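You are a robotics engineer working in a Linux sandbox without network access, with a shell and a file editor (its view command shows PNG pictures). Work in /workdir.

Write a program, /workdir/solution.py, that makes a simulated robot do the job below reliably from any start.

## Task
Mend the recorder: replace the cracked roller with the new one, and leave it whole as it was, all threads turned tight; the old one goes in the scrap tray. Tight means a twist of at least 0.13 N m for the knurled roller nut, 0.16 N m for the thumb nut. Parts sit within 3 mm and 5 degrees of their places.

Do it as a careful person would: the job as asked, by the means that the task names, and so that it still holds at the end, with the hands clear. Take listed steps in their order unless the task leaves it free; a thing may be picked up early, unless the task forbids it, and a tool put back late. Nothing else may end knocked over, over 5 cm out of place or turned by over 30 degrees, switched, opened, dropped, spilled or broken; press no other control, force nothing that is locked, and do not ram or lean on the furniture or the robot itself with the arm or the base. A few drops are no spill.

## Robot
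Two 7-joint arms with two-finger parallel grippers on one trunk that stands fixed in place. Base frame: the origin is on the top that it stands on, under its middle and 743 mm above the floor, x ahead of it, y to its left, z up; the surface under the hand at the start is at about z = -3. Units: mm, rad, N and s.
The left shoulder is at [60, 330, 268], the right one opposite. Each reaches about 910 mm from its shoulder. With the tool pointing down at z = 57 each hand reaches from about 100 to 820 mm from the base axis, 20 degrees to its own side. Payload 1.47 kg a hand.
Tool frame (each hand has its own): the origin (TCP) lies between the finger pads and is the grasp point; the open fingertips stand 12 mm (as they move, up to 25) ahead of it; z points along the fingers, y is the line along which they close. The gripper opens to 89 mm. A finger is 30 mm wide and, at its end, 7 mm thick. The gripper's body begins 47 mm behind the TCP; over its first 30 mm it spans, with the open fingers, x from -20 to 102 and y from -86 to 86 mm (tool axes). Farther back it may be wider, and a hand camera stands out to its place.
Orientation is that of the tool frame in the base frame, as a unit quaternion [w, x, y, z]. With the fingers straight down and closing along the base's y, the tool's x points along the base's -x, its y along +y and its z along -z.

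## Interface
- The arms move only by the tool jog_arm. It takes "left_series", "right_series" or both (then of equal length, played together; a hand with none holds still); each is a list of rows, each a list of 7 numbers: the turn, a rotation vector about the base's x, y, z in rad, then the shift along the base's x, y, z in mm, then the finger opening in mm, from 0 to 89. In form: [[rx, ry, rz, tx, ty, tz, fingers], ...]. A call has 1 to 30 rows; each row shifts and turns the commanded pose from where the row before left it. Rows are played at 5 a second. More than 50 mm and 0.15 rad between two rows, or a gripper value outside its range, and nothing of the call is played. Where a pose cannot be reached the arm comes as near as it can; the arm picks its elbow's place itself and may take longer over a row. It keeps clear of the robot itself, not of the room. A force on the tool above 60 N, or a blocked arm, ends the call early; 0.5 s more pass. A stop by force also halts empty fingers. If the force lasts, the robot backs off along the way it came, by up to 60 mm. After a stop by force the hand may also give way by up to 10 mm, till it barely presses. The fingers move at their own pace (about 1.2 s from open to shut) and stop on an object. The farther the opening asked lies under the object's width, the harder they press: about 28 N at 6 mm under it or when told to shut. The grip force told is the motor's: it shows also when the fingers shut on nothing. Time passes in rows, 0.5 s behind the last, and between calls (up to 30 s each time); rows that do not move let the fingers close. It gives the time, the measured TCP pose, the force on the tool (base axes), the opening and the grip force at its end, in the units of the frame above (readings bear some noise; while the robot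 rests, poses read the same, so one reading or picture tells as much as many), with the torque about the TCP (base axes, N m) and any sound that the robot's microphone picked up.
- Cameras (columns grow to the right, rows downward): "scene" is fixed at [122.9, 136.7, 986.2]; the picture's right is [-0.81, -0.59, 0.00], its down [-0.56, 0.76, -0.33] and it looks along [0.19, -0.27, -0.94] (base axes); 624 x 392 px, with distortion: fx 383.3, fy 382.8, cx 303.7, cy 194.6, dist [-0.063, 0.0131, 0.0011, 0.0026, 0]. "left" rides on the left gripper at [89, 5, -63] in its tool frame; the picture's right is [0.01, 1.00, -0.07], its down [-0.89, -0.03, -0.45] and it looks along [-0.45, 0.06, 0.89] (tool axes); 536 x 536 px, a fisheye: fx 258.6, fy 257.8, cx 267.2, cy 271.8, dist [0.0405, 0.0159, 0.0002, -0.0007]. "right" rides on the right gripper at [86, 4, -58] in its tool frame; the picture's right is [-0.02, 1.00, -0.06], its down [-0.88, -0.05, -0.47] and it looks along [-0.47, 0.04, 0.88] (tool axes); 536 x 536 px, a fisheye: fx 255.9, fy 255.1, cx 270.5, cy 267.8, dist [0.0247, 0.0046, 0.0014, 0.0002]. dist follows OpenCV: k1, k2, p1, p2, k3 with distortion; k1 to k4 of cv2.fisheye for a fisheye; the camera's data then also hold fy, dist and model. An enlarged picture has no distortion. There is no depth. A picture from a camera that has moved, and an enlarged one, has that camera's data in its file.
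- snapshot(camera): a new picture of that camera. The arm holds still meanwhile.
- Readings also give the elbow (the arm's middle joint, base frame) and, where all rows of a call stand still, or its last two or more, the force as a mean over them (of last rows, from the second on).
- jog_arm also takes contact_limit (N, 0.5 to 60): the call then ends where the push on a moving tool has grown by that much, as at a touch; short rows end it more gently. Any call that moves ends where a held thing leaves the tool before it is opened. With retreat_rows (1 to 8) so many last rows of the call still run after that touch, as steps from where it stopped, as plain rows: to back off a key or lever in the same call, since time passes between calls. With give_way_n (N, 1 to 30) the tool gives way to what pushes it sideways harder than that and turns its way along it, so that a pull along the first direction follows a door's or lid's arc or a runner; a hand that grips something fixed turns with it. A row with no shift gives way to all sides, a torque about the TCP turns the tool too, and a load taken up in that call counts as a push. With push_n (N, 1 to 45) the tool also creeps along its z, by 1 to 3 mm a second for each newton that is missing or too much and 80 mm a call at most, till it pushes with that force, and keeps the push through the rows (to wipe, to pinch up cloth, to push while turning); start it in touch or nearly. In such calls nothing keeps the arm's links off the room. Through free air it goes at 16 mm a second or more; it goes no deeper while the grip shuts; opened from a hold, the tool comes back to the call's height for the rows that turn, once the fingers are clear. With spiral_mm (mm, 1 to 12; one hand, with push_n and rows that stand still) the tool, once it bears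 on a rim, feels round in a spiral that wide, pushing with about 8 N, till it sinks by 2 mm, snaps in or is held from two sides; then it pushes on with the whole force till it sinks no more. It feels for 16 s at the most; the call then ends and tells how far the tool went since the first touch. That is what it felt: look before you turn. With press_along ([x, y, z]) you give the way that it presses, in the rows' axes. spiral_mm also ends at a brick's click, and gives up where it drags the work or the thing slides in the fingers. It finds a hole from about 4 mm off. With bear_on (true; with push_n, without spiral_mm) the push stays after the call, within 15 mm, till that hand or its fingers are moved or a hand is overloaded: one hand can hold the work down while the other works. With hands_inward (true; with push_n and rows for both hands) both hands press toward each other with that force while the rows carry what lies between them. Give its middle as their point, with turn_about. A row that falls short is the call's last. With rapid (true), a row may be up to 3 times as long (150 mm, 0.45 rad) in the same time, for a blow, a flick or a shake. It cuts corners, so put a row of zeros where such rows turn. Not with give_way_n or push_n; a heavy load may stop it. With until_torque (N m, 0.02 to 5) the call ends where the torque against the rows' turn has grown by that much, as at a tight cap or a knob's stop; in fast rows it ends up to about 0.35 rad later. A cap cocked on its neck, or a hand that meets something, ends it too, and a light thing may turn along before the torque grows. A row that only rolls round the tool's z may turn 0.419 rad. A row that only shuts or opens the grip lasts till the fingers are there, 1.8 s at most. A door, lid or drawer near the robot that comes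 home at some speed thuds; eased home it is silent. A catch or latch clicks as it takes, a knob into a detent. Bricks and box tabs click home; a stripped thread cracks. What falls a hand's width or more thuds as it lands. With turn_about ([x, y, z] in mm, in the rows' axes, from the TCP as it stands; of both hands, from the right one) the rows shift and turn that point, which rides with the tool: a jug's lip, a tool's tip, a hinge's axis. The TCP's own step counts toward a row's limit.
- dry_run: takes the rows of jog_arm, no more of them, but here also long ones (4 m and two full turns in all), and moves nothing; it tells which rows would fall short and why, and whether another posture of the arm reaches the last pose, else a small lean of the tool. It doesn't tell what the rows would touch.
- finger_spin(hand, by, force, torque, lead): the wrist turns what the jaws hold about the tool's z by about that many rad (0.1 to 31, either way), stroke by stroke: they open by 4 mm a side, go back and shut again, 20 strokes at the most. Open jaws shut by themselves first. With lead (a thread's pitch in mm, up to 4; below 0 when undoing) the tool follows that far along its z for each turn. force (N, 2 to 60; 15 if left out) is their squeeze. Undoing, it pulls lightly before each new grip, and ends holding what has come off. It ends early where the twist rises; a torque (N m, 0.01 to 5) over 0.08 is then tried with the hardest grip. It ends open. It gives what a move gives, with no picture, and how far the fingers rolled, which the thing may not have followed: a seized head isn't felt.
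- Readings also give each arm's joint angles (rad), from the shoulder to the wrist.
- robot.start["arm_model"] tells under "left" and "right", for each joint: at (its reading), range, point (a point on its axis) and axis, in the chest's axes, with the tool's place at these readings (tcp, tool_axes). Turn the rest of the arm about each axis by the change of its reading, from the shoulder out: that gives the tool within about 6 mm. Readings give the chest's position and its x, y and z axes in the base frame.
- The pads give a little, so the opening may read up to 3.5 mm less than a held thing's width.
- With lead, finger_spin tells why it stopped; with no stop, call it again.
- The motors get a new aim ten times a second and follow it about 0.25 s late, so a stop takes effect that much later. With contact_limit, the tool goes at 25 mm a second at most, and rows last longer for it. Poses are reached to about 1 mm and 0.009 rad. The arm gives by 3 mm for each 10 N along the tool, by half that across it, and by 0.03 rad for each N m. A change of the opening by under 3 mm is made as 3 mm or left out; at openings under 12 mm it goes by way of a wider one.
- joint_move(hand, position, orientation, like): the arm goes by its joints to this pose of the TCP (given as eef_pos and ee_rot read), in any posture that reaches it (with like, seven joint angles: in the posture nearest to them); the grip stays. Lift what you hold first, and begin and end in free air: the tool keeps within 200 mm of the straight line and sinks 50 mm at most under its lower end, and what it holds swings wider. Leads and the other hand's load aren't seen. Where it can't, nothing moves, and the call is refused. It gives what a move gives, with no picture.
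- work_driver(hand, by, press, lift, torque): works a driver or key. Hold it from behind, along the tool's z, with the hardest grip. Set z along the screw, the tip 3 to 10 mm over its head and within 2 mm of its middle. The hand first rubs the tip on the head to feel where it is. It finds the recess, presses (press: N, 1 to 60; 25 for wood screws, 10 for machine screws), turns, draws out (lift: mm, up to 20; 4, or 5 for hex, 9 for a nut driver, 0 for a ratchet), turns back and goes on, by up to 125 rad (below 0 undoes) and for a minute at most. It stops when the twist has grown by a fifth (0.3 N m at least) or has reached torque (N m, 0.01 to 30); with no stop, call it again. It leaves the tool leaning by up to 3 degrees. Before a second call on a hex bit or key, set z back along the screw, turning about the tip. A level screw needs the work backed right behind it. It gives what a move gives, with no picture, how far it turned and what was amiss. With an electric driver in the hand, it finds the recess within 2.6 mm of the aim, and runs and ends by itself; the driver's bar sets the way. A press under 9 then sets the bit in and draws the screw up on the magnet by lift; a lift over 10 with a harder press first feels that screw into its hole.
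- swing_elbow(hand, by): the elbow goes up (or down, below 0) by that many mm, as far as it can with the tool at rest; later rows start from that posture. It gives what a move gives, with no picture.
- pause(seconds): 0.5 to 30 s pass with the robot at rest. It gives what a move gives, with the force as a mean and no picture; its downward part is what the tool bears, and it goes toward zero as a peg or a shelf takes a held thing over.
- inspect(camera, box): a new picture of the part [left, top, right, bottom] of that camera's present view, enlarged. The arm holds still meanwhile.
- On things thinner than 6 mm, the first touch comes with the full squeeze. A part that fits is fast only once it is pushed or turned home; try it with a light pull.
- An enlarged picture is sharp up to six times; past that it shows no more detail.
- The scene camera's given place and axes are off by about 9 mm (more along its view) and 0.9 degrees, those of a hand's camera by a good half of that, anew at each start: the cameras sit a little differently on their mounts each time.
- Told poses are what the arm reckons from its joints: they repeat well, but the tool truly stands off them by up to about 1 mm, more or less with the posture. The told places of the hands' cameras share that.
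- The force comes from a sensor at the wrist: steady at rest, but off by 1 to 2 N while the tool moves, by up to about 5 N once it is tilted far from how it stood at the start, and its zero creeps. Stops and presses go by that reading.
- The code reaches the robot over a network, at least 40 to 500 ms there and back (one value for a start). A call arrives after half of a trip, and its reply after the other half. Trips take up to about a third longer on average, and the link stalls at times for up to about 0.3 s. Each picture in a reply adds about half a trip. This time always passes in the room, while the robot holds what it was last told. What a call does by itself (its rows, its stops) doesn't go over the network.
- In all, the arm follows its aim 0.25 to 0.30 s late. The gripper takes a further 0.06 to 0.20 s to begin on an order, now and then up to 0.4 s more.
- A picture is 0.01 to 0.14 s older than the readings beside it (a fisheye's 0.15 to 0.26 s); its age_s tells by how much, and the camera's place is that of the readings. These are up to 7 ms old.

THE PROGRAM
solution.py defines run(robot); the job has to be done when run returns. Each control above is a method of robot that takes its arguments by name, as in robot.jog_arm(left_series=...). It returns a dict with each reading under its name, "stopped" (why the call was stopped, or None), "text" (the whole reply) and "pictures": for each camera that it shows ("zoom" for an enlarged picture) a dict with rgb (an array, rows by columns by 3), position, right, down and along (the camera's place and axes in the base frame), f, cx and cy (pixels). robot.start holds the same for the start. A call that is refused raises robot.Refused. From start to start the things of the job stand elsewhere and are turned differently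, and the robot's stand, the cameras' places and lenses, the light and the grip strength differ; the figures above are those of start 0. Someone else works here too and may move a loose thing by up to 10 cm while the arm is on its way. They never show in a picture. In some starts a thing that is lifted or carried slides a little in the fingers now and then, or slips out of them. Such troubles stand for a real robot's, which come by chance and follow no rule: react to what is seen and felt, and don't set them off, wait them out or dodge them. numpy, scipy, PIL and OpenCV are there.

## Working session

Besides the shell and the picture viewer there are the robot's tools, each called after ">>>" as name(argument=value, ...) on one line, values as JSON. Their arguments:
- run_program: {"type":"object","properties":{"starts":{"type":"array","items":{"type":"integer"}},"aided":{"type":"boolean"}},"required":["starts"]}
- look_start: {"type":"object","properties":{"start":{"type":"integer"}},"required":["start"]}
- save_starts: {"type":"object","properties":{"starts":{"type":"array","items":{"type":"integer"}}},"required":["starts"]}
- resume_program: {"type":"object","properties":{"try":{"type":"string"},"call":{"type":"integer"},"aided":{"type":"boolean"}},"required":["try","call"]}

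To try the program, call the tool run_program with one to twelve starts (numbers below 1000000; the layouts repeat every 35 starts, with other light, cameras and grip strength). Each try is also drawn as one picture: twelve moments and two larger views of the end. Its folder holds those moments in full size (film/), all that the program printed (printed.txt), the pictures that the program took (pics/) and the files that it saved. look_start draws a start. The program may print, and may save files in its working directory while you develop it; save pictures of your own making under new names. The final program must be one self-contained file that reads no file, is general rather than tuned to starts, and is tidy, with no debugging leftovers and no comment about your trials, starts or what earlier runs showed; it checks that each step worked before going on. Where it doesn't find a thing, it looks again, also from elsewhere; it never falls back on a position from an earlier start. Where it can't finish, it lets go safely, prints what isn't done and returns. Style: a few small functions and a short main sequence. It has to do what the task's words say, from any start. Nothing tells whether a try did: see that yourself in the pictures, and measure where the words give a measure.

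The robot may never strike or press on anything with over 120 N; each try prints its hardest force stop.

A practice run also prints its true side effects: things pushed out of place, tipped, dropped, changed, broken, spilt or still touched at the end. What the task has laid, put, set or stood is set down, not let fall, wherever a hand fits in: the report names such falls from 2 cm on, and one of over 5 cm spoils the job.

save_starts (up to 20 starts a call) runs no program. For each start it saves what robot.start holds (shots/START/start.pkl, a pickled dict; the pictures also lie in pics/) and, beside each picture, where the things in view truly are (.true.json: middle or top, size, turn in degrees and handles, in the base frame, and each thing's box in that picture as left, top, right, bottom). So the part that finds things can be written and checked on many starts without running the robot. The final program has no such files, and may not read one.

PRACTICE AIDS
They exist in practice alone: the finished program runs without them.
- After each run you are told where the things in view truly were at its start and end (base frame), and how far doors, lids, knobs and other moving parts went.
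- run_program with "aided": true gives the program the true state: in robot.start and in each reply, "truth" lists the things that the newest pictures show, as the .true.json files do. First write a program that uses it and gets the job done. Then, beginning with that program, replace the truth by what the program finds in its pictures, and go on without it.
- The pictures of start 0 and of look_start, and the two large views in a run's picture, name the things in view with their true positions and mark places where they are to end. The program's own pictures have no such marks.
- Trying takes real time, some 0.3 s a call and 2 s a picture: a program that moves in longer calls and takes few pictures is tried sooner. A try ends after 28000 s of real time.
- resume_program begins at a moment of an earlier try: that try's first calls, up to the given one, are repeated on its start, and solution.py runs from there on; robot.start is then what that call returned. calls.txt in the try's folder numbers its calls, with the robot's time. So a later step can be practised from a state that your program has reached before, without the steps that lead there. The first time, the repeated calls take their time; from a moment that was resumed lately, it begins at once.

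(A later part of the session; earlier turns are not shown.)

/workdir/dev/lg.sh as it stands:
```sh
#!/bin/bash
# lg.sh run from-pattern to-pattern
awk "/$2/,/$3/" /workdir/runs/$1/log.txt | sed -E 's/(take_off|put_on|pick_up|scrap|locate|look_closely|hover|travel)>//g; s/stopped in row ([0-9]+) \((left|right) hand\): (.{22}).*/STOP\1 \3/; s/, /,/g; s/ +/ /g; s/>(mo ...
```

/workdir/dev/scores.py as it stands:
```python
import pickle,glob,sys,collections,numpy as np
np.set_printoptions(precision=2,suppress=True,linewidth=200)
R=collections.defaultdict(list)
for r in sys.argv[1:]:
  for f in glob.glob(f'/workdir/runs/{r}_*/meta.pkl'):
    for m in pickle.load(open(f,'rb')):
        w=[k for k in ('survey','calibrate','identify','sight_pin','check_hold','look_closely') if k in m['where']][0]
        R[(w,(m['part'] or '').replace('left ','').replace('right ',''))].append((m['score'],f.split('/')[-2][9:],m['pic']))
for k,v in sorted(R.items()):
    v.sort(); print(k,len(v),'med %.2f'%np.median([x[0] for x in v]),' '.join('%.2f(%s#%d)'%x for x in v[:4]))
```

>>> run_program(starts=[199,200,201,202,203,204,205,206,207,208,209,221], aided=true)

```text
start 199: the program ran to its end; ended at 1349 s after 764 calls; force stops 0; side effects: none; picture: runs/031_start199/film.png
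truly, at the start (base frame, mm): new roller middle [413.0, -103.0, 13.0], turned 58.0 degrees; head cover middle [288.0, 104.0, 111.0], turned -82.0 degrees; thumb nut middle [277.0, 179.0, 132.0], turned -82.0 degrees; thumb nut middle [299.0, 29.0, 132.0], turned -82.0 degrees; scrap tray top [496.0, -171.0, 8.0], turned 91.0 degrees; recorder middle [342.0, 112.0, 69.0], turned -82.0 degrees; recorder work board middle [347.0, 113.0, -1.0], turned -82.0 degrees; scrap tray middle [496.0, -171.0, 15.0], turned 91.0 degrees; leaflet middle [646.0, -96.0, 125.0], turned -82.0 degrees
truly, at the end (base frame, mm): new roller middle [292.0, 72.0, 88.0], turned -112.0 degrees; head cover middle [287.0, 102.0, 111.0], turned -81.0 degrees; thumb nut middle [276.0, 178.0, 132.0], turned -178.0 degrees; thumb nut middle [299.0, 28.0, 132.0], turned 116.0 degrees; cracked roller middle [497.0, -172.0, 17.0], turned -1.0 degrees; scrap tray top [496.0, -171.0, 8.0], turned 91.0 degrees; recorder middle [342.0, 111.0, 69.0], turned -82.0 degrees; scrap tray middle [496.0, -171.0, 15.0], turned 91.0 degrees; recorder work board middle [347.0, 112.0, -1.0], turned -82.0 degrees
truly, parts that move: snare drum second tension screw turns from 0 (shut) to 360 (open) degrees: -0 at the start, -0 to -0 on the way, -0 at the end; snare drum third tension screw turns from 0 (shut) to 360 (open) degrees: -0 at the start, -0 to -0 on the way, -0 at the end; snare drum fourth tension screw turns from 0 (shut) to 360 (open) degrees: -0 at the start, -0 to -0 on the way, -0 at the end; music stand desk turns from 0 (shut) to 55 (open) degrees: 0 at the start, 0 to 0 on the way, 0 at the end
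stray [ 86. 251.]
The recorder is mended.
calls 764 t 1349.0 real 2199

start 200: the program ran to its end; ended at 1143 s after 659 calls; force stops 0; side effects: none; picture: runs/031_start200/film.png
truly, at the start (base frame, mm): new roller middle [412.0, -116.0, 11.0], turned -37.0 degrees; head cover middle [314.0, 91.0, 107.0], turned -88.0 degrees; thumb nut middle [312.0, 165.0, 128.0], turned -88.0 degrees; thumb nut middle [316.0, 16.0, 128.0], turned -88.0 degrees; scrap tray top [483.0, -202.0, 6.0], turned 90.0 degrees; recorder middle [368.0, 92.0, 66.0], turned -88.0 degrees; recorder work board middle [373.0, 93.0, -4.0], turned -88.0 degrees; scrap tray middle [483.0, -202.0, 13.0], turned 90.0 degrees; leaflet middle [645.0, -149.0, 123.0], turned -88.0 degrees
truly, at the end (base frame, mm): new roller middle [315.0, 59.0, 84.0], turned 143.0 degrees; head cover middle [315.0, 90.0, 107.0], turned -89.0 degrees; thumb nut middle [312.0, 165.0, 128.0], turned 118.0 degrees; thumb nut middle [317.0, 16.0, 128.0], turned -173.0 degrees; cracked roller middle [485.0, -202.0, 15.0], turned -8.0 degrees; scrap tray top [483.0, -202.0, 6.0], turned 90.0 degrees; scrap tray middle [483.0, -202.0, 13.0], turned 90.0 degrees; recorder middle [368.0, 92.0, 66.0], turned -88.0 degrees
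truly, parts that move: snare drum third tension screw turns from 0 (shut) to 360 (open) degrees: -0 at the start, -0 to -0 on the way, -0 at the end; snare drum second tension screw turns from 0 (shut) to 360 (open) degrees: -0 at the start, -0 to -0 on the way, -0 at the end; snare drum fourth tension screw turns from 0 (shut) to 360 (open) degrees: -0 at the start, -0 to -0 on the way, -0 at the end; music stand desk turns from 0 (shut) to 55 (open) degrees: 0 at the start, 0 to 0 on the way, 0 at the end
stray [182. 241.]
The recorder is mended.
calls 659 t 1143.1 real 1920

start 201: the program ran to its end; ended at 1149 s after 643 calls; force stops 0; side effects: none; picture: runs/031_start201/film.png
truly, at the start (base frame, mm): new roller middle [336.0, -260.0, 20.0], turned 144.0 degrees; head cover middle [306.0, -23.0, 115.0], turned -104.0 degrees; thumb nut middle [324.0, 49.0, 136.0], turned -104.0 degrees; thumb nut middle [288.0, -95.0, 136.0], turned -104.0 degrees; scrap tray top [381.0, -348.0, 15.0], turned 75.0 degrees; recorder middle [358.0, -36.0, 74.0], turned -104.0 degrees; leaflet middle [559.0, -344.0, 132.0], turned -104.0 degrees; scrap tray middle [381.0, -348.0, 22.0], turned 75.0 degrees; recorder work board middle [363.0, -37.0, 5.0], turned -104.0 degrees
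truly, at the end (base frame, mm): new roller middle [298.0, -54.0, 93.0], turned -56.0 degrees; head cover middle [306.0, -25.0, 115.0], turned -104.0 degrees; thumb nut middle [324.0, 48.0, 136.0], turned -145.0 degrees; thumb nut middle [288.0, -96.0, 136.0], turned 122.0 degrees; cracked roller middle [381.0, -349.0, 24.0], turned -24.0 degrees; scrap tray top [381.0, -348.0, 15.0], turned 75.0 degrees; leaflet middle [559.0, -344.0, 132.0], turned -104.0 degrees; scrap tray middle [381.0, -348.0, 22.0], turned 75.0 degrees; snare drum second tension screw middle [471.0, 516.0, -37.0], turned to 0.0 degrees (shut 0.0, open 360.0)
truly, parts that move: snare drum second tension screw turns from 0 (shut) to 360 (open) degrees: 0 at the start, 0 to 0 on the way, 0 at the end; snare drum third tension screw turns from 0 (shut) to 360 (open) degrees: 0 at the start, 0 to 0 on the way, 0 at the end; snare drum fourth tension screw turns from 0 (shut) to 360 (open) degrees: 0 at the start, 0 to 0 on the way, 0 at the end; music stand desk turns from 0 (shut) to 55 (open) degrees: 0 at the start, 0 to 0 on the way, 0 at the end
stray [177. 280.]
The recorder is mended.
calls 643 t 1149.2 real 1896

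start 202: the program ran to its end; ended at 1064 s after 662 calls; force stops 0; side effects: none; picture: runs/031_start202/film.png
truly, at the start (base frame, mm): new roller middle [351.0, -147.0, 18.0], turned 180.0 degrees; head cover middle [275.0, 103.0, 108.0], turned -94.0 degrees; thumb nut middle [280.0, 172.0, 127.0], turned -94.0 degrees; thumb nut middle [270.0, 33.0, 127.0], turned -94.0 degrees; scrap tray top [421.0, -206.0, 13.0], turned 86.0 degrees; recorder middle [325.0, 99.0, 69.0], turned -94.0 degrees; leaflet middle [577.0, -169.0, 131.0], turned -94.0 degrees; scrap tray middle [421.0, -206.0, 20.0], turned 86.0 degrees; recorder work board middle [330.0, 99.0, 4.0], turned -94.0 degrees
truly, at the end (base frame, mm): new roller middle [273.0, 71.0, 86.0], turned 112.0 degrees; head cover middle [275.0, 101.0, 108.0], turned -94.0 degrees; thumb nut middle [279.0, 170.0, 127.0], turned 88.0 degrees; thumb nut middle [270.0, 31.0, 127.0], turned 104.0 degrees; cracked roller middle [423.0, -209.0, 22.0], turned 4.0 degrees; scrap tray top [421.0, -206.0, 13.0], turned 86.0 degrees; scrap tray middle [421.0, -206.0, 20.0], turned 86.0 degrees; leaflet middle [577.0, -169.0, 131.0], turned -94.0 degrees; music stand desk middle [729.0, -561.0, 260.0], turned to 0.0 degrees (shut 0.0, open 55.0); recorder middle [325.0, 97.0, 69.0], turned -94.0 degrees
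truly, parts that move: music stand desk turns from 0 (shut) to 55 (open) degrees: 0 at the start, 0 to 0 on the way, 0 at the end; snare drum third tension screw turns from 0 (shut) to 360 (open) degrees: -0 at the start, -0 to -0 on the way, -0 at the end; snare drum second tension screw turns from 0 (shut) to 360 (open) degrees: -0 at the start, -0 to -0 on the way, -0 at the end; snare drum fourth tension screw turns from 0 (shut) to 360 (open) degrees: -0 at the start, -0 to -0 on the way, -0 at the end
stray [172. 282.]
washer slipped.
The recorder is mended.
calls 662 t 1064.1 real 1818

start 203: the program ran to its end; ended at 1354 s after 730 calls; force stops 0; side effects: none; picture: runs/031_start203/film.png
truly, at the start (base frame, mm): new roller middle [352.0, -228.0, 14.0], turned 157.0 degrees; head cover middle [297.0, 45.0, 104.0], turned -98.0 degrees; thumb nut middle [306.0, 115.0, 123.0], turned -98.0 degrees; thumb nut middle [288.0, -24.0, 123.0], turned -98.0 degrees; scrap tray top [417.0, -285.0, 10.0], turned 70.0 degrees; recorder middle [347.0, 39.0, 65.0], turned -98.0 degrees; recorder work board middle [352.0, 38.0, 0.0], turned -98.0 degrees; leaflet middle [581.0, -245.0, 127.0], turned -98.0 degrees; scrap tray middle [417.0, -285.0, 17.0], turned 70.0 degrees
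truly, at the end (base frame, mm): new roller middle [293.0, 14.0, 83.0], turned 98.0 degrees; head cover middle [297.0, 42.0, 104.0], turned -98.0 degrees; thumb nut middle [306.0, 113.0, 123.0], turned 154.0 degrees; thumb nut middle [288.0, -26.0, 123.0], turned 5.0 degrees; cracked roller middle [419.0, -287.0, 18.0], turned -7.0 degrees; scrap tray top [417.0, -285.0, 10.0], turned 70.0 degrees; scrap tray middle [417.0, -285.0, 17.0], turned 70.0 degrees; leaflet middle [581.0, -245.0, 127.0], turned -98.0 degrees; music stand desk middle [709.0, -645.0, 256.0], turned to 0.0 degrees (shut 0.0, open 55.0); snare drum second tension screw middle [397.0, 600.0, -42.0], turned to -0.0 degrees (shut 0.0, open 360.0)
truly, parts that move: music stand desk turns from 0 (shut) to 55 (open) degrees: 0 at the start, 0 to 0 on the way, 0 at the end; snare drum second tension screw turns from 0 (shut) to 360 (open) degrees: -0 at the start, -0 to -0 on the way, -0 at the end; snare drum third tension screw turns from 0 (shut) to 360 (open) degrees: -0 at the start, -0 to -0 on the way, -0 at the end; snare drum fourth tension screw turns from 0 (shut) to 360 (open) degrees: -0 at the start, -0 to -0 on the way, -0 at the end; snare drum first tension screw turns from 0 (shut) to 360 (open) degrees: -0 at the start, -0 to -0 on the way, -0 at the end
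stray [173. 244.]
head cover does not go home.
The recorder is mended.
calls 730 t 1353.9 real 2163

start 204: the program ran to its end; ended at 1179 s after 763 calls; force stops 0; side effects: none; picture: runs/031_start204/film.png
truly, at the start (base frame, mm): new roller middle [334.0, -195.0, 12.0], turned 27.0 degrees; head cover middle [297.0, 69.0, 103.0], turned -101.0 degrees; thumb nut middle [310.0, 138.0, 122.0], turned -101.0 degrees; thumb nut middle [284.0, 0.0, 122.0], turned -101.0 degrees; scrap tray top [406.0, -253.0, 8.0], turned 81.0 degrees; recorder middle [347.0, 60.0, 64.0], turned -101.0 degrees; leaflet middle [565.0, -236.0, 125.0], turned -101.0 degrees; scrap tray middle [406.0, -253.0, 15.0], turned 81.0 degrees; recorder work board middle [352.0, 59.0, -2.0], turned -101.0 degrees
truly, at the end (base frame, mm): new roller middle [292.0, 40.0, 81.0], turned -43.0 degrees; head cover middle [298.0, 69.0, 103.0], turned -100.0 degrees; thumb nut middle [310.0, 138.0, 122.0], turned -80.0 degrees; thumb nut middle [284.0, 0.0, 122.0], turned -32.0 degrees; cracked roller middle [408.0, -254.0, 16.0], turned -11.0 degrees; scrap tray top [406.0, -253.0, 8.0], turned 81.0 degrees; scrap tray middle [406.0, -253.0, 15.0], turned 81.0 degrees; leaflet middle [565.0, -236.0, 125.0], turned -101.0 degrees; music stand desk middle [671.0, -643.0, 254.0], turned to 0.0 degrees (shut 0.0, open 55.0)
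truly, parts that move: music stand desk turns from 0 (shut) to 55 (open) degrees: 0 at the start, 0 to 0 on the way, 0 at the end; snare drum second tension screw turns from 0 (shut) to 360 (open) degrees: -0 at the start, -0 to -0 on the way, -0 at the end; snare drum third tension screw turns from 0 (shut) to 360 (open) degrees: -0 at the start, -0 to -0 on the way, -0 at the end; snare drum fourth tension screw turns from 0 (shut) to 360 (open) degrees: -0 at the start, -0 to -0 on the way, -0 at the end; microphone stand boom turns from 0 (shut) to 50 (open) degrees: -0 at the start, -0 to -0 on the way, -0 at the end
stray [ 80. 247.]
left thumb nut slipped.
The recorder is mended.
calls 763 t 1178.9 real 2017

start 205: the program ran to its end; ended at 1191 s after 744 calls; force stops 0; side effects: none; picture: runs/031_start205/film.png
truly, at the start (base frame, mm): new roller middle [420.0, -88.0, 20.0], turned 147.0 degrees; head cover middle [292.0, 139.0, 112.0], turned -79.0 degrees; thumb nut middle [279.0, 208.0, 131.0], turned -79.0 degrees; thumb nut middle [305.0, 69.0, 131.0], turned -79.0 degrees; scrap tray top [500.0, -117.0, 16.0], turned -74.0 degrees; scrap tray middle [500.0, -117.0, 24.0], turned -74.0 degrees; recorder middle [342.0, 148.0, 72.0], turned -79.0 degrees; leaflet middle [653.0, -48.0, 133.0], turned -79.0 degrees; recorder work board middle [347.0, 149.0, 6.0], turned -79.0 degrees
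truly, at the end (base frame, mm): new roller middle [297.0, 109.0, 90.0], turned 77.0 degrees; head cover middle [292.0, 137.0, 112.0], turned -79.0 degrees; thumb nut middle [279.0, 208.0, 131.0], turned -169.0 degrees; thumb nut middle [305.0, 69.0, 131.0], turned -53.0 degrees; cracked roller middle [503.0, -119.0, 24.0], turned 11.0 degrees; scrap tray top [500.0, -117.0, 16.0], turned -74.0 degrees; recorder middle [342.0, 148.0, 72.0], turned -79.0 degrees; recorder work board middle [347.0, 149.0, 6.0], turned -79.0 degrees; scrap tray middle [500.0, -117.0, 24.0], turned -74.0 degrees
truly, parts that move: snare drum third tension screw turns from 0 (shut) to 360 (open) degrees: -0 at the start, -0 to -0 on the way, -0 at the end; snare drum second tension screw turns from 0 (shut) to 360 (open) degrees: -0 at the start, -0 to -0 on the way, -0 at the end; snare drum fourth tension screw turns from 0 (shut) to 360 (open) degrees: -0 at the start, -0 to -0 on the way, -0 at the end; music stand desk turns from 0 (shut) to 55 (open) degrees: 0 at the start, 0 to 0 on the way, 0 at the end
stray [173. 248.]
right thumb nut slipped.
The recorder is mended.
calls 744 t 1190.5 real 1987

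start 206: the program ran to its end; ended at 1511 s after 736 calls; force stops 0; side effects: none; picture: runs/031_start206/film.png
truly, at the start (base frame, mm): new roller middle [340.0, -149.0, 10.0], turned 12.0 degrees; head cover middle [273.0, 102.0, 98.0], turned -94.0 degrees; thumb nut middle [279.0, 169.0, 117.0], turned -94.0 degrees; thumb nut middle [268.0, 34.0, 117.0], turned -94.0 degrees; scrap tray top [397.0, -200.0, 6.0], turned 75.0 degrees; leaflet middle [571.0, -172.0, 123.0], turned -94.0 degrees; scrap tray middle [397.0, -200.0, 13.0], turned 75.0 degrees; recorder middle [322.0, 98.0, 60.0], turned -94.0 degrees; recorder work board middle [327.0, 98.0, -3.0], turned -94.0 degrees
truly, at the end (base frame, mm): new roller middle [271.0, 73.0, 77.0], turned -57.0 degrees; head cover middle [273.0, 101.0, 98.0], turned -94.0 degrees; thumb nut middle [278.0, 169.0, 117.0], turned -155.0 degrees; thumb nut middle [268.0, 34.0, 117.0], turned -105.0 degrees; cracked roller middle [398.0, -202.0, 14.0], turned -4.0 degrees; scrap tray top [397.0, -200.0, 6.0], turned 75.0 degrees; scrap tray middle [397.0, -200.0, 13.0], turned 75.0 degrees; music stand desk middle [721.0, -565.0, 253.0], turned to 0.0 degrees (shut 0.0, open 55.0); leaflet middle [571.0, -172.0, 123.0], turned -94.0 degrees; recorder middle [322.0, 98.0, 60.0], turned -94.0 degrees
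truly, parts that move: music stand desk turns from 0 (shut) to 55 (open) degrees: 0 at the start, 0 to 0 on the way, 0 at the end; snare drum third tension screw turns from 0 (shut) to 360 (open) degrees: -0 at the start, -0 to -0 on the way, -0 at the end; snare drum second tension screw turns from 0 (shut) to 360 (open) degrees: -0 at the start, -0 to -0 on the way, -0 at the end
thumb nuts were not seen clearly.
stray [145. 256.]
The recorder is mended.
calls 736 t 1510.4 real 2375

start 207: the program ran to its end; ended at 1356 s after 726 calls; force stops 0; side effects: none; picture: runs/031_start207/film.png
truly, at the start (base frame, mm): new roller middle [355.0, -182.0, 19.0], turned 163.0 degrees; head cover middle [295.0, 65.0, 110.0], turned -97.0 degrees; thumb nut middle [303.0, 135.0, 130.0], turned -97.0 degrees; thumb nut middle [286.0, -6.0, 130.0], turned -97.0 degrees; scrap tray top [418.0, -251.0, 14.0], turned 93.0 degrees; leaflet middle [583.0, -222.0, 132.0], turned -97.0 degrees; scrap tray middle [418.0, -251.0, 21.0], turned 93.0 degrees; recorder middle [345.0, 59.0, 71.0], turned -97.0 degrees; recorder work board middle [350.0, 58.0, 5.0], turned -97.0 degrees
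truly, at the end (base frame, mm): new roller middle [291.0, 35.0, 88.0], turned -25.0 degrees; head cover middle [294.0, 66.0, 110.0], turned -97.0 degrees; thumb nut middle [303.0, 135.0, 130.0], turned -65.0 degrees; thumb nut middle [286.0, -6.0, 130.0], turned -25.0 degrees; cracked roller middle [418.0, -252.0, 22.0], turned -7.0 degrees; scrap tray top [418.0, -251.0, 14.0], turned 93.0 degrees; scrap tray middle [418.0, -251.0, 21.0], turned 93.0 degrees; leaflet middle [583.0, -222.0, 132.0], turned -97.0 degrees; music stand desk middle [716.0, -620.0, 261.0], turned to 0.0 degrees (shut 0.0, open 55.0); snare drum second tension screw middle [388.0, 620.0, -37.0], turned to -0.0 degrees (shut 0.0, open 360.0)
truly, parts that move: music stand desk turns from 0 (shut) to 55 (open) degrees: 0 at the start, 0 to 0 on the way, 0 at the end; snare drum second tension screw turns from 0 (shut) to 360 (open) degrees: -0 at the start, -0 to -0 on the way, -0 at the end; snare drum third tension screw turns from 0 (shut) to 360 (open) degrees: -0 at the start, -0 to -0 on the way, -0 at the end; snare drum fourth tension screw turns from 0 (shut) to 360 (open) degrees: -0 at the start, -0 to -0 on the way, -0 at the end; microphone stand boom turns from 0 (shut) to 50 (open) degrees: -0 at the start, -0 to -0 on the way, -0 at the end
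stray [112. 242.]
The recorder is mended.
calls 726 t 1355.7 real 2183

start 208: the program ran to its end; ended at 1168 s after 653 calls; force stops 0; side effects: none; picture: runs/031_start208/film.png
truly, at the start (base frame, mm): new roller middle [341.0, -179.0, 14.0], turned 167.0 degrees; head cover middle [304.0, 76.0, 102.0], turned -101.0 degrees; thumb nut middle [317.0, 143.0, 122.0], turned -101.0 degrees; thumb nut middle [291.0, 8.0, 122.0], turned -101.0 degrees; scrap tray top [402.0, -230.0, 10.0], turned -101.0 degrees; scrap tray middle [402.0, -230.0, 17.0], turned -101.0 degrees; leaflet middle [570.0, -230.0, 126.0], turned -101.0 degrees; recorder middle [352.0, 66.0, 64.0], turned -101.0 degrees; recorder work board middle [357.0, 65.0, 0.0], turned -101.0 degrees
truly, at the end (base frame, mm): new roller middle [298.0, 48.0, 81.0], turned 87.0 degrees; head cover middle [303.0, 75.0, 102.0], turned -101.0 degrees; thumb nut middle [316.0, 144.0, 122.0], turned -68.0 degrees; thumb nut middle [290.0, 9.0, 122.0], turned 33.0 degrees; cracked roller middle [402.0, -230.0, 18.0], turned -11.0 degrees; scrap tray top [402.0, -230.0, 10.0], turned -101.0 degrees; scrap tray middle [402.0, -230.0, 17.0], turned -101.0 degrees; leaflet middle [570.0, -230.0, 126.0], turned -101.0 degrees; music stand desk middle [675.0, -637.0, 256.0], turned to 0.0 degrees (shut 0.0, open 55.0)
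truly, parts that move: music stand desk turns from 0 (shut) to 55 (open) degrees: 0 at the start, 0 to 0 on the way, 0 at the end; snare drum second tension screw turns from 0 (shut) to 360 (open) degrees: -0 at the start, -0 to -0 on the way, -0 at the end; snare drum third tension screw turns from 0 (shut) to 360 (open) degrees: -0 at the start, -0 to -0 on the way, -0 at the end
stray [ 89. 268.]
The recorder is mended.
calls 653 t 1168.3 real 1867

start 209: the program ran to its end; ended at 1217 s after 666 calls; force stops 0; side effects: none; picture: runs/031_start209/film.png
truly, at the start (base frame, mm): new roller middle [434.0, -67.0, 11.0], turned -90.0 degrees; head cover middle [300.0, 134.0, 107.0], turned -80.0 degrees; thumb nut middle [287.0, 207.0, 128.0], turned -80.0 degrees; thumb nut middle [313.0, 60.0, 128.0], turned -80.0 degrees; scrap tray top [515.0, -151.0, 6.0], turned 116.0 degrees; recorder middle [353.0, 143.0, 66.0], turned -80.0 degrees; recorder work board middle [358.0, 144.0, -4.0], turned -80.0 degrees; leaflet middle [661.0, -58.0, 123.0], turned -80.0 degrees; scrap tray middle [515.0, -151.0, 13.0], turned 116.0 degrees
truly, at the end (base frame, mm): new roller middle [305.0, 103.0, 84.0], turned -179.0 degrees; head cover middle [301.0, 133.0, 107.0], turned -80.0 degrees; thumb nut middle [287.0, 207.0, 128.0], turned 47.0 degrees; thumb nut middle [313.0, 60.0, 128.0], turned 135.0 degrees; cracked roller middle [517.0, -152.0, 15.0], turned 10.0 degrees; scrap tray top [515.0, -151.0, 6.0], turned 116.0 degrees; recorder middle [353.0, 143.0, 66.0], turned -80.0 degrees; recorder work board middle [358.0, 144.0, -4.0], turned -80.0 degrees; scrap tray middle [515.0, -151.0, 13.0], turned 116.0 degrees
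truly, parts that move: snare drum second tension screw turns from 0 (shut) to 360 (open) degrees: -0 at the start, -0 to -0 on the way, -0 at the end; snare drum third tension screw turns from 0 (shut) to 360 (open) degrees: -0 at the start, -0 to -0 on the way, -0 at the end; snare drum fourth tension screw turns from 0 (shut) to 360 (open) degrees: -0 at the start, -0 to -0 on the way, -0 at the end; music stand desk turns from 0 (shut) to 55 (open) degrees: 0 at the start, 0 to 0 on the way, 0 at the end; microphone stand boom turns from 0 (shut) to 50 (open) degrees: -0 at the start, -0 to -0 on the way, -0 at the end; microphone stand boom clamp turns from 0 (shut) to 180 (open) degrees: 138.8 at the start, 138.8 to 138.8 on the way, 138.8 at the end
stray [116. 250.]
The recorder is mended.
calls 666 t 1216.9 real 1907

start 221: the program ran to its end; ended at 1324 s after 640 calls; force stops 0; side effects: none; picture: runs/031_start221/film.png
truly, at the start (base frame, mm): new roller middle [325.0, -165.0, 18.0], turned 77.0 degrees; head cover middle [226.0, 75.0, 114.0], turned -90.0 degrees; thumb nut middle [226.0, 149.0, 135.0], turned -90.0 degrees; thumb nut middle [226.0, 0.0, 135.0], turned -90.0 degrees; scrap tray top [291.0, -259.0, 13.0], turned 121.0 degrees; recorder middle [280.0, 75.0, 73.0], turned -90.0 degrees; recorder work board middle [285.0, 75.0, 3.0], turned -90.0 degrees; leaflet middle [549.0, -176.0, 130.0], turned -90.0 degrees; scrap tray middle [291.0, -259.0, 19.0], turned 121.0 degrees
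truly, at the end (base frame, mm): new roller middle [226.0, 43.0, 91.0], turned -73.0 degrees; head cover middle [227.0, 73.0, 114.0], turned -90.0 degrees; thumb nut middle [227.0, 148.0, 135.0], turned 58.0 degrees; thumb nut middle [227.0, -1.0, 135.0], turned 120.0 degrees; cracked roller middle [290.0, -260.0, 22.0], turned -140.0 degrees; scrap tray top [291.0, -259.0, 13.0], turned 121.0 degrees; scrap tray middle [291.0, -259.0, 19.0], turned 121.0 degrees; leaflet middle [549.0, -176.0, 130.0], turned -90.0 degrees; music stand desk middle [728.0, -556.0, 259.0], turned to 0.0 degrees (shut 0.0, open 55.0); recorder middle [281.0, 74.0, 73.0], turned -90.0 degrees
truly, parts that move: music stand desk turns from 0 (shut) to 55 (open) degrees: 0 at the start, 0 to 0 on the way, 0 at the end; snare drum third tension screw turns from 0 (shut) to 360 (open) degrees: -0 at the start, -0 to -0 on the way, -0 at the end; snare drum second tension screw turns from 0 (shut) to 360 (open) degrees: -0 at the start, -0 to -0 on the way, -0 at the end; snare drum fourth tension screw turns from 0 (shut) to 360 (open) degrees: -0 at the start, -0 to -0 on the way, -0 at the end; snare drum first tension screw turns from 0 (shut) to 360 (open) degrees: -0 at the start, -0 to -0 on the way, -0 at the end
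stray [167. 266.]
The recorder is mended.
calls 640 t 1324.0 real 2119
```

```bash
cd /workdir && dev/lg.sh 031_start206 "===== get_b" "===== take_off right" | grep "fit\|CAL\|TROUBLE\|survey" | cut -c1-120 | head -50; dev/lg.sh 031_start203 "===== put_on head" "===== put_on left" | grep -B14 -A1 "TROUBLE" | grep -v "look "| cut -c1-150;  python3 dev/scores.py 031 | grep -v identify | cut -c1-110
```

```text
3 6.2 l get_bearings>survey>move>steer [349.5,59.3,338.9] tl [0 2] j7 -2.075 op 88.9 F [0.0,-0.1,0.0] Mz -0.01
4 get_bearings>survey>spot>best_fit>scout>look [87,0,508,348] (536,536)
 fit 1 [276.1 105.82 159.15] d [-13.9 45.82 35.25] ang [-4.7 0. 0. ] score 0.56
6 get_bearings>calibrate>calibrate>spot>best_fit>scout>look [7,198,131,336] (536,536)
 fit 2 [265.19 28.82 115.79] d [ -6.47 -0.73 -23.13] ang [113.3 0. 0. ] score 0.39
7 get_bearings>calibrate>calibrate>spot>best_fit>scout>look [187,208,373,365] (536,536)
 fit 3 [278.2 163.66 110.26] d [ -7.03 -31.62 -28.66] ang [174. 0. 0.] score 0.42
9 get_bearings>calibrate>calibrate>spot>best_fit>scout>look [199,0,406,101] (536,536)
 fit 4 [271.07 28.99 117.24] d [ -0.59 -0.56 -21.68] ang [86.7 0. 0. ] score 0.42
10 get_bearings>calibrate>calibrate>spot>best_fit>scout>look [187,209,373,366] (536,536)
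 fit 5 [314.36 196.45 116.98] d [ 29.13 1.17 -21.94] ang [-95.9 0. 0. ] score 0.17
12 get_bearings>calibrate>calibrate>spot>best_fit>scout>look [426,239,536,372] (536,536)
 fit 6 [270.99 35.95 118.51] d [ -0.67 6.4 -20.41] ang [56.9 0. 0. ] score 0.35
13 get_bearings>calibrate>calibrate>spot>best_fit>scout>look [186,208,372,365] (536,536)
 fit 7 [283.88 172.17 119.36] d [ -1.35 -23.11 -19.57] ang [-5.8 0. 0. ] score 0.40
15 get_bearings>calibrate>calibrate>spot>best_fit>scout>look [186,209,372,365] (536,536)
 fit 8 [267.31 37.66 108.23] d [ -4.36 8.11 -30.69] ang [-5.8 0. 0. ] score 0.39
16 get_bearings>calibrate>calibrate>spot>best_fit>scout>look [6,199,130,338] (536,536)
18 get_bearings>calibrate>calibrate>spot>best_fit>scout>look [186,208,372,365] (536,536)
 fit 9 [271.57 31.5 112.99] d [ -0.09 1.95 -25.93] ang [-96.4 0. 0. ] score 0.38
19 get_bearings>calibrate>calibrate>spot>best_fit>scout>look [205,400,328,473] (536,536)
21 get_bearings>calibrate>calibrate>spot>best_fit>scout>look [186,208,372,365] (536,536)
 fit 10 [265.15 30.67 117.38] d [ -6.51 1.12 -21.54] ang [173.3 0. 0. ] score 0.45
22 get_bearings>calibrate>calibrate>spot>best_fit>scout>look [428,237,536,371] (536,536)
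TROUBLE the thumb nuts were not seen clearly
24 38.5 l get_bearings>survey>move>steer [271.7,30.2,338.8] tl [ 0 -4] j7 -2.173 op 88.9 F [0.1,0.2,-0.4] Mz -0.01
25 40.0 l get_bearings>survey>move>steer [350.3,60.0,338.7] tl [-2 -2] j7 -2.288 op 88.9 F [0.5,0.3,-0.3] Mz -0.01
26 get_bearings>survey>spot>best_fit>scout>look [87,0,508,348] (536,536)
 fit 11 [270.5 101.48 89.17] d [-19.5 41.48 -34.73] ang [-4.5 0. 0. ] score 0.60
28 get_bearings>calibrate>calibrate>spot>best_fit>scout>look [34,204,167,341] (536,536)
 fit 12 [260.79 36.74 127.53] d [-3.54 3.84 -8.01] ang [120.1 0. 0. ] score 0.68
29 get_bearings>calibrate>calibrate>spot>best_fit>scout>look [192,216,366,362] (536,536)
 fit 13 [270.42 165.66 128.83] d [-4.12 4.41 -6.7 ] ang [174.6 0. 0. ] score 0.69
31 get_bearings>calibrate>calibrate>spot>best_fit>scout>look [200,0,392,163] (536,536)
 fit 14 [271.01 31.9 129.12] d [ 6.68 -1. -6.41] ang [87.1 0. 0. ] score 0.71
32 get_bearings>calibrate>calibrate>spot>best_fit>scout>look [192,216,365,361] (536,536)
 fit 15 [281.27 160.27 128.58] d [ 6.73 -0.99 -6.96] ang [-95.3 0. 0. ] score 0.76
34 get_bearings>calibrate>calibrate>spot>best_fit>scout>look [387,237,530,369] (536,536)
 fit 16 [276.73 42.7 129.04] d [12.41 9.8 -6.49] ang [50.2 0. 0. ] score 0.63
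35 get_bearings>calibrate>calibrate>spot>best_fit>scout>look [191,215,364,361] (536,536)
 fit 17 [287. 170.98 128.51] d [12.46 9.72 -7.03] ang [-6. 0. 0.] score 0.63
37 get_bearings>calibrate>calibrate>spot>best_fit>scout>look [194,217,367,362] (536,536)
 fit 18 [276.73 36.24 129.11] d [12.4 3.34 -6.43] ang [-5.2 0. 0. ] score 0.67
38 get_bearings>calibrate>calibrate>spot>best_fit>scout>look [36,205,169,342] (536,536)
 fit 19 [286.32 164.95 127.51] d [11.78 3.7 -8.02] ang [-59.9 0. 0. ] score 0.73
40 get_bearings>calibrate>calibrate>spot>best_fit>scout>look [192,217,366,362] (536,536)
 fit 20 [270.4 25.26 129.39] d [ 6.07 -7.64 -6.15] ang [-96.1 0. 0. ] score 0.72
41 get_bearings>calibrate>calibrate>spot>best_fit>scout>look [205,377,330,456] (536,536)
 fit 21 [280.6 153.96 128.22] d [ 6.05 -7.3 -7.31] ang [-95.2 0. 0. ] score 0.69
43 get_bearings>calibrate>calibrate>spot>best_fit>scout>look [192,216,365,361] (536,536)
 fit 83 [297.63 39.14 153.29] d [-0.11 -4.93 -2.63] ang [-7.9 -0.7 1.5] score 0.54
484 910.1 l settle>move>steer [297.6,44.8,161.4] tl [-1 4] j7 2.058 op 52.4 F [-0.2,-0.7,-0.6] Mz -0.03
485 911.1 l settle>move>steer [297.5,43.6,158.2] tl [-1 4] j7 2.065 op 52.4 F [-0.4,-0.7,-0.5] Mz -0.02
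486 912.1 l settle>move>steer [297.6,43.8,158.2] tl [-1 4] j7 2.065 op 52.4 F [-0.4,-0.8,-0.5] Mz -0.02
 TRUE head cover [297.0,39.0,141.0] yaw -98.0 tilt 0 [128.0,154.0]
 fit 84 [297.2 41.05 153.94] d [-0.28 -2.72 -2.28] ang [-7.8 0. 0. ] score 0.53
 TRUE head cover [297.0,40.0,141.0] yaw -98.0 tilt 0 [128.0,154.0]
 fit 85 [297.37 40.73 153.32] d [-0.11 -3.04 -2.9 ] ang [-7.8 -0.4 0.9] score 0.58
489 917.1 l slide_home>feel [298.3,44.2,131.8] tl [-1 4] j7 2.091 op 52.4 F [-0.2,-0.4,0.0] Mz -0.03 STOP16 the force on the tool 
490 919.9 l slide_home [298.4,43.8,131.7] tl [-1 4] j7 2.091 op 52.4 F [-0.7,0.0,3.3] Mz -0.05
491 936.9 l slide_home [305.5,48.0,131.1] tl [-3 0] j7 2.007 op 52.4 F [-2.2,0.7,5.6] Mz -0.14 the left tool went since the first touch: [7.1,4.1,-0.5
492 939.7 l slide_home [305.4,47.9,131.1] tl [-3 0] j7 2.009 op 52.4 F [-1.6,0.6,5.9] Mz -0.14
TROUBLE the head cover does not go home
493 942.5 l feel [305.5,47.3,157.4] tl [0 0] j7 1.99 op 52.4 F [-0.4,-0.6,-0.6] Mz -0.02
('calibrate', '') 297 med 0.72 0.17(206#5) 0.35(206#6) 0.38(206#9) 0.39(206#8)
('check_hold', 'head cover') 66 med 0.62 0.43(203#80) 0.47(203#82) 0.51(204#79) 0.52(204#81)
('check_hold', 'new roller') 48 med 0.78 0.73(203#47) 0.73(221#46) 0.74(203#45) 0.74(221#45)
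('check_hold', 'roller nut') 54 med 0.61 0.47(203#65) 0.48(203#63) 0.49(203#66) 0.49(205#69)
('check_hold', 'thumb nut') 104 med 0.59 0.50(205#90) 0.50(205#91) 0.52(203#105) 0.52(203#104)
('check_hold', 'washer') 48 med 0.64 0.57(203#56) 0.57(206#66) 0.57(199#54) 0.58(203#54)
('look_closely', 'cracked roller') 24 med 0.66 0.57(202#41) 0.57(207#49) 0.57(203#39) 0.59(206#49)
('look_closely', 'head cover') 51 med 0.69 0.22(203#74) 0.47(205#35) 0.47(209#84) 0.48(204#78)
('look_closely', 'new roller') 36 med 0.86 0.80(206#48) 0.80(206#54) 0.80(202#51) 0.80(202#46)
('look_closely', 'roller nut') 48 med 0.79 0.71(204#36) 0.72(203#32) 0.72(201#32) 0.73(200#32)
('look_closely', 'thumb nut') 99 med 0.81 0.13(206#102) 0.71(205#30) 0.72(203#28) 0.72(203#29)
('look_closely', 'washer') 49 med 0.84 0.66(202#36) 0.79(203#53) 0.80(203#35) 0.80(206#63)
('sight_pin', 'head cover') 78 med 0.70 0.53(206#81) 0.54(204#75) 0.56(205#73) 0.59(204#77)
('sight_pin', 'new roller') 36 med 0.70 0.50(202#43) 0.55(206#51) 0.60(209#51) 0.60(208#42)
('sight_pin', 'roller nut') 36 med 0.68 0.60(203#61) 0.60(200#60) 0.62(208#61) 0.62(200#61)
('sight_pin', 'thumb nut') 72 med 0.84 0.76(203#108) 0.77(206#99) 0.77(209#99) 0.78(207#107)
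('sight_pin', 'washer') 36 med 0.77 0.64(208#51) 0.69(208#50) 0.70(200#51) 0.72(221#51)
('survey', '') 13 med 0.62 0.56(206#1) 0.60(204#1) 0.60(206#11) 0.60(205#1)
```

```bash
cd /workdir && dev/lg.sh 031_start203 "===== put_on head" "TROUBLE" | grep "fit\|TRUE\|grasp\|slide" | cut -c1-130; python3 - <<'E'
import cv2,numpy as np
L=[('206',1),('206',11),('203',74),('203',79),('203',80),('203',81),('203',84),('203',85)]
ims=[cv2.resize(cv2.imread(f'/workdir/runs/031_start{s}/fit_{n:03d}.jpg'),(400,400)) for s,n in L]
cv2.imwrite('/workdir/dev/m.png',np.vstack([np.hstack(ims[:4]),np.hstack(ims[4:])]))
E
grep -h -A1 "survey>spot" runs/03[01]*/log.txt | grep fit | sed -E 's/.*d \[(.*)\] ang.*score/\1/' | awk '{printf "%s/%s ", $3, $4}'
```

```text
432 find_seat>sight_pin>spot>best_fit>scout>look [255,250,321,306] (536,536)
 fit 68 [288.04 -25.62 122.88] d [-0.02 -2.24 -1.27] ang [55.1 0. 0. ] score 0.77
434 find_seat>sight_pin>spot>best_fit>scout>look [259,253,318,304] (536,536)
 fit 69 [288.47 -25.67 122.82] d [ 0.41 -2.29 -1.34] ang [83.4 0. 0. ] score 0.69
436 find_seat>sight_pin>spot>best_fit>scout>look [259,253,321,304] (536,536)
 fit 70 [291.59 -31.26 116.32] d [ 3.54 -7.88 -7.83] ang [113.4 0. 0. ] score 0.65
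439 find_seat>sight_pin>spot>best_fit>scout>look [256,251,322,306] (536,536)
 fit 71 [305.61 112.1 122.54] d [-0.59 -2.41 -1.61] ang [55.2 0. 0. ] score 0.68
441 find_seat>sight_pin>spot>best_fit>scout>look [258,253,319,304] (536,536)
 fit 72 [306.62 113. 124.31] d [ 0.42 -1.5 0.15] ang [80.8 0. 0. ] score 0.64
443 find_seat>sight_pin>spot>best_fit>scout>look [259,253,321,304] (536,536)
 fit 73 [307.05 112.71 124.05] d [ 0.85 -1.79 -0.1 ] ang [111.9 0. 0. ] score 0.67
446 seize>spot>best_fit>scout>look [147,67,402,403] (536,536)
 TRUE head cover [364.0,360.0,19.0] yaw -97.0 tilt 0 [6.0,32.0]
 fit 74 [402.73 277.59 27.2 ] d [10.4 -4.31 -4.12] ang [-13.8 0. 0. ] score 0.22
452 seize>matches>identify>best_fit>scout>look [203,13,344,233] (536,536)
 fit 75 [364.08 360.03 33.88] d [ 4.05 -1.71 6.4 ] ang [-6.5 -0.8 1. ] score 0.70
453 seize>matches>identify>best_fit>scout>look [199,16,349,210] (536,536)
 fit 76 [363.27 358.07 47.29] d [ 3.23 -3.68 19.81] ang [-6.9 -1.7 -1. ] score 0.41
456 seize>spot>best_fit>scout>look [149,69,404,403] (536,536)
 fit 77 [363.81 363.05 32.21] d [-0.27 3.01 -1.67] ang [-6.4 -0.9 -0.7] score 0.62
468 893.1 l seize>grasp [363.6,364.2,36.2] tl [3 3] j7 1.307 op 52.4 F [-0.1,-0.5,0.7] Mz 0.0
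474 check_hold>spot>best_fit>scout>look [91,22,453,451] (536,536)
 TRUE head cover [297.0,41.0,152.0] yaw -98.0 tilt 0 [139.0,166.0]
 fit 78 [297.41 42.38 165.11] d [-0.37 -1.94 -0.15] ang [-7.9 0. 0. ] score 0.52
475 check_hold>spot>best_fit>scout>look [91,22,453,451] (536,536)
 TRUE head cover [297.0,40.0,152.0] yaw -98.0 tilt 0 [139.0,166.0]
 fit 79 [297.25 42.05 164.8 ] d [-0.54 -2.26 -0.46] ang [-7.9 -0.6 0.3] score 0.56
478 check_hold>spot>best_fit>scout>look [89,27,453,451] (536,536)
 TRUE head cover [297.0,42.0,143.0] yaw -98.0 tilt 1 [129.0,157.0]
 fit 80 [298.14 47.57 157.92] d [0.38 3.7 2.04] ang [-7.9 0. 0. ] score 0.43
479 check_hold>spot>best_fit>scout>look [89,27,453,451] (536,536)
 fit 81 [298.22 46.74 155.8 ] d [ 0.46 2.87 -0.08] ang [-7.8 -1.4 0.7] score 0.54
482 check_hold>spot>best_fit>scout>look [81,8,460,452] (536,536)
 TRUE head cover [297.0,38.0,141.0] yaw -98.0 tilt 1 [127.0,155.0]
 fit 82 [297.34 39.85 154.54] d [-0.39 -4.22 -1.38] ang [-6.9 0. 0. ] score 0.47
483 check_hold>spot>best_fit>scout>look [81,8,460,452] (536,536)
 fit 83 [297.63 39.14 153.29] d [-0.11 -4.93 -2.63] ang [-7.9 -0.7 1.5] score 0.54
487 check_hold>spot>best_fit>scout>look [85,18,457,454] (536,536)
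 TRUE head cover [297.0,39.0,141.0] yaw -98.0 tilt 0 [128.0,154.0]
 fit 84 [297.2 41.05 153.94] d [-0.28 -2.72 -2.28] ang [-7.8 0. 0. ] score 0.53
488 check_hold>spot>best_fit>scout>look [85,18,457,454] (536,536)
 TRUE head cover [297.0,40.0,141.0] yaw -98.0 tilt 0 [128.0,154.0]
 fit 85 [297.37 40.73 153.32] d [-0.11 -3.04 -2.9 ] ang [-7.8 -0.4 0.9] score 0.58
489 917.1 l slide_home>feel [298.3,44.2,131.8] tl [-1 4] j7 2.091 op 52.4 F [-0.2,-0.4,0.0] Mz -0.03 STOP16 the force on the tool 
490 919.9 l slide_home [298.4,43.8,131.7] tl [-1 4] j7 2.091 op 52.4 F [-0.7,0.0,3.3] Mz -0.05
491 936.9 l slide_home [305.5,48.0,131.1] tl [-3 0] j7 2.007 op 52.4 F [-2.2,0.7,5.6] Mz -0.14 the left tool went since the first 
492 939.7 l slide_home [305.4,47.9,131.1] tl [-3 0] j7 2.009 op 52.4 F [-1.6,0.6,5.9] Mz -0.14
[20,/0, -30.14/0.70 [54,/0, -11.86/0.66 [60,/0, -11.6/0.65 [62,/0, -9.9/0.61 [71,/0, 12.13/0.72 [76,/2, -39.72/0.62 [67,/0, 31.86/0.61 [65,/0, 14.44/0.65 [37,/0, -22.39/0.68 [52,/0, 25.81/0.70 [25,/0, -11.82/0.73 [71,/10, 9.72/0.62 [53,/0, 15.45/0.66 [64,/0, 7./0.62 [61,/0, 10.34/0.66 [78,/0, -11.08/0.67 [65,/0, -16.94/0.61 [76,/0, -13.25/0.60 [63,/0, -10.08/0.60 [87,/0, 35.25/0.56 [87,/0, -34.73/0.60 [75,/0, -6.12/0.69 [59,/0, -22.77/0.64 [63,/0, 4.14/0.62 [82,/7, 7.48/0.74 
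```

View /workdir/dev/m.png

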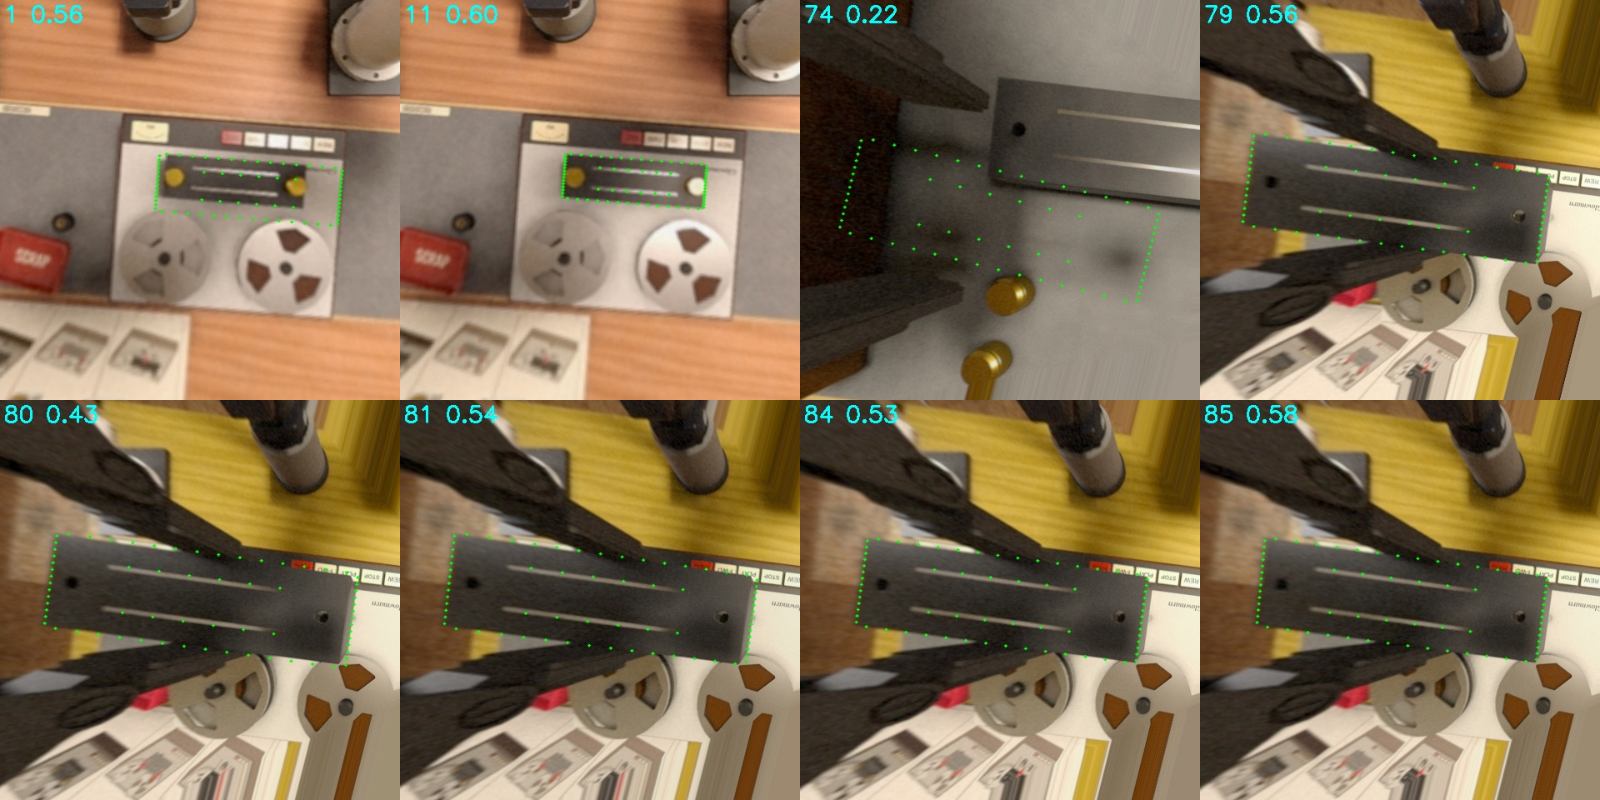

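```bash
cd /workdir && cat dev/data.py; nproc; ls runs/0{18,20,24,25,27,30,31}_*/meta.pkl | wc -l
```

```text
import pickle,glob,json,cv2,numpy as np
from scipy.spatial.transform import Rotation as Rot
def loadpic(f):
    p=json.load(open(f[:-4]+'.json'))
    p={k:(np.array(v) if isinstance(v,list) else v) for k,v in p.items()}
    p['rgb']=cv2.imread(f)[...,::-1].copy();p['file']=f;return p
def load(run):
    M=pickle.load(open(f'/workdir/runs/{run}/meta.pkl','rb'))
    fs=[f for f in sorted(glob.glob(f'/workdir/runs/{run}/pics/*.png'),key=lambda f:int(f.split('/')[-1].split('_')[0])) if '/000_' not in f]
    assert len(fs)==len(M),(len(fs),len(M))
    out=[]
    for m,f in zip(M,fs):
        p=loadpic(f);p.update(m);p['rot']=Rot.from_quat(m['quat']);out.append(p)
    return out
def mont(ims,cols,sz,name='m'):
    ims=[cv2.resize(np.ascontiguousarray(i).astype(np.uint8),(sz,sz),interpolation=cv2.INTER_AREA) for i in ims]
    while len(ims)%cols: ims.append(np.zeros_like(ims[0]))
    cv2.imwrite(f'/workdir/dev/{name}.png',np.vstack([np.hstack(ims[i:i+cols]) for i in range(0,len(ims),cols)])[...,::-1])
def overlay(plan,outline,pose,text=''):
    im=np.clip(255*(plan.rgb/255)**.7,0,255).astype(np.uint8).copy()
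    for c in plan.trace(outline,pose)[0]: cv2.circle(im,(int(np.clip(c[1],-1e4,1e4)*16),int(np.clip(c[0],-1e4,1e4)*16)),22,(0,255,0),-1,cv2.LINE_AA,4)
    cv2.putText(im,text,(4,26),0,.9,(0,255,255),2);return im
def cam(p,fix):
    return p['position']+p['rot'].apply(fix[:3]),Rot.from_rotvec(p['rot'].apply(fix[3:])).apply([p['right'],p['down'],p['along']])
def rdmap(items,rs,ds,a0,a1):
    """mean edge score of arcs over (radius, depth); items = (plan, pose, k)"""
    from see import strokes,arc,ndimage
    S=np.zeros((len(ds),len(rs)))
    for pl,pose,k in items:
        f=pl.edges(pl.blur);u=strokes(arc(1,0,a0,a1))
        for i,d in enumerate(ds):
            o=(u[None]*rs[:,None,None,None]-[0,0,d]).reshape(-1,2,3)*k
            c,dr=pl.trace(o,pose);S[i]+=(ndimage.map_coordinates(f,c.T,order=1)/dr).real.reshape(len(rs),-1).mean(1)
    S/=len(items)
    pk=np.argwhere((S==ndimage.maximum_filter(S,7))&(S>.3))
    return sorted([(round(float(S[i,j]),2),round(float(rs[j]),2),round(float(ds[i]),2)) for i,j in pk],reverse=True)[:8]
def pinhole(p,at,fov=100,n=900):
    import coarse
    a=np.array(at)-p['position'];a/=np.linalg.norm(a);r=np.cross(p['down'],a);r/=np.linalg.norm(r);d=np.cross(a,r);f=n/2/np.tan(np.radians(fov/2))
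    v,u=np.indices((n,n));P=p['position']+100*(a+((u-n/2)/f)[...,None]*r+((v-n/2)/f)[...,None]*d)
    return dict(p,rgb=cv2.remap(p['rgb'],coarse.project(p,P).astype(np.float32),None,cv2.INTER_CUBIC),right=r,down=d,along=a,f=f,cx=n/2,cy=n/2)
def fits(run):
    M=pickle.load(open(f'/workdir/runs/{run}/meta.pkl','rb'))
    fs=sorted(glob.glob(f'/workdir/runs/{run}/pics/*_zoom.png'),key=lambda f:int(f.split('/')[-1].split('_')[0]))
    calls=[int(l.split()[0]) for l in open(f'/workdir/runs/{run}/log.txt') if 'look [' in l and l[0].isdigit()]
    F=dict(zip(calls,fs))
    for m in M: m['file']=F.get(m['call']);m['jpg']=f"/workdir/runs/{run}/fit_{m['pic']:03d}.jpg";m['run']=run
    return M
def replan(m,centre=None,half=None):
    import main
    return main.Plan(loadpic(m['file']),m['eye'],m['axes'],m['centre'] if centre is None else centre,half or m['half'])
def showfits(ms,cols=6,sz=250): mont([cv2.putText(cv2.imread(m['jpg']),m['run'][9:],(4,470),0,.9,(0,255,255),2)[...,::-1] for m in ms],cols,sz)
2
72
```

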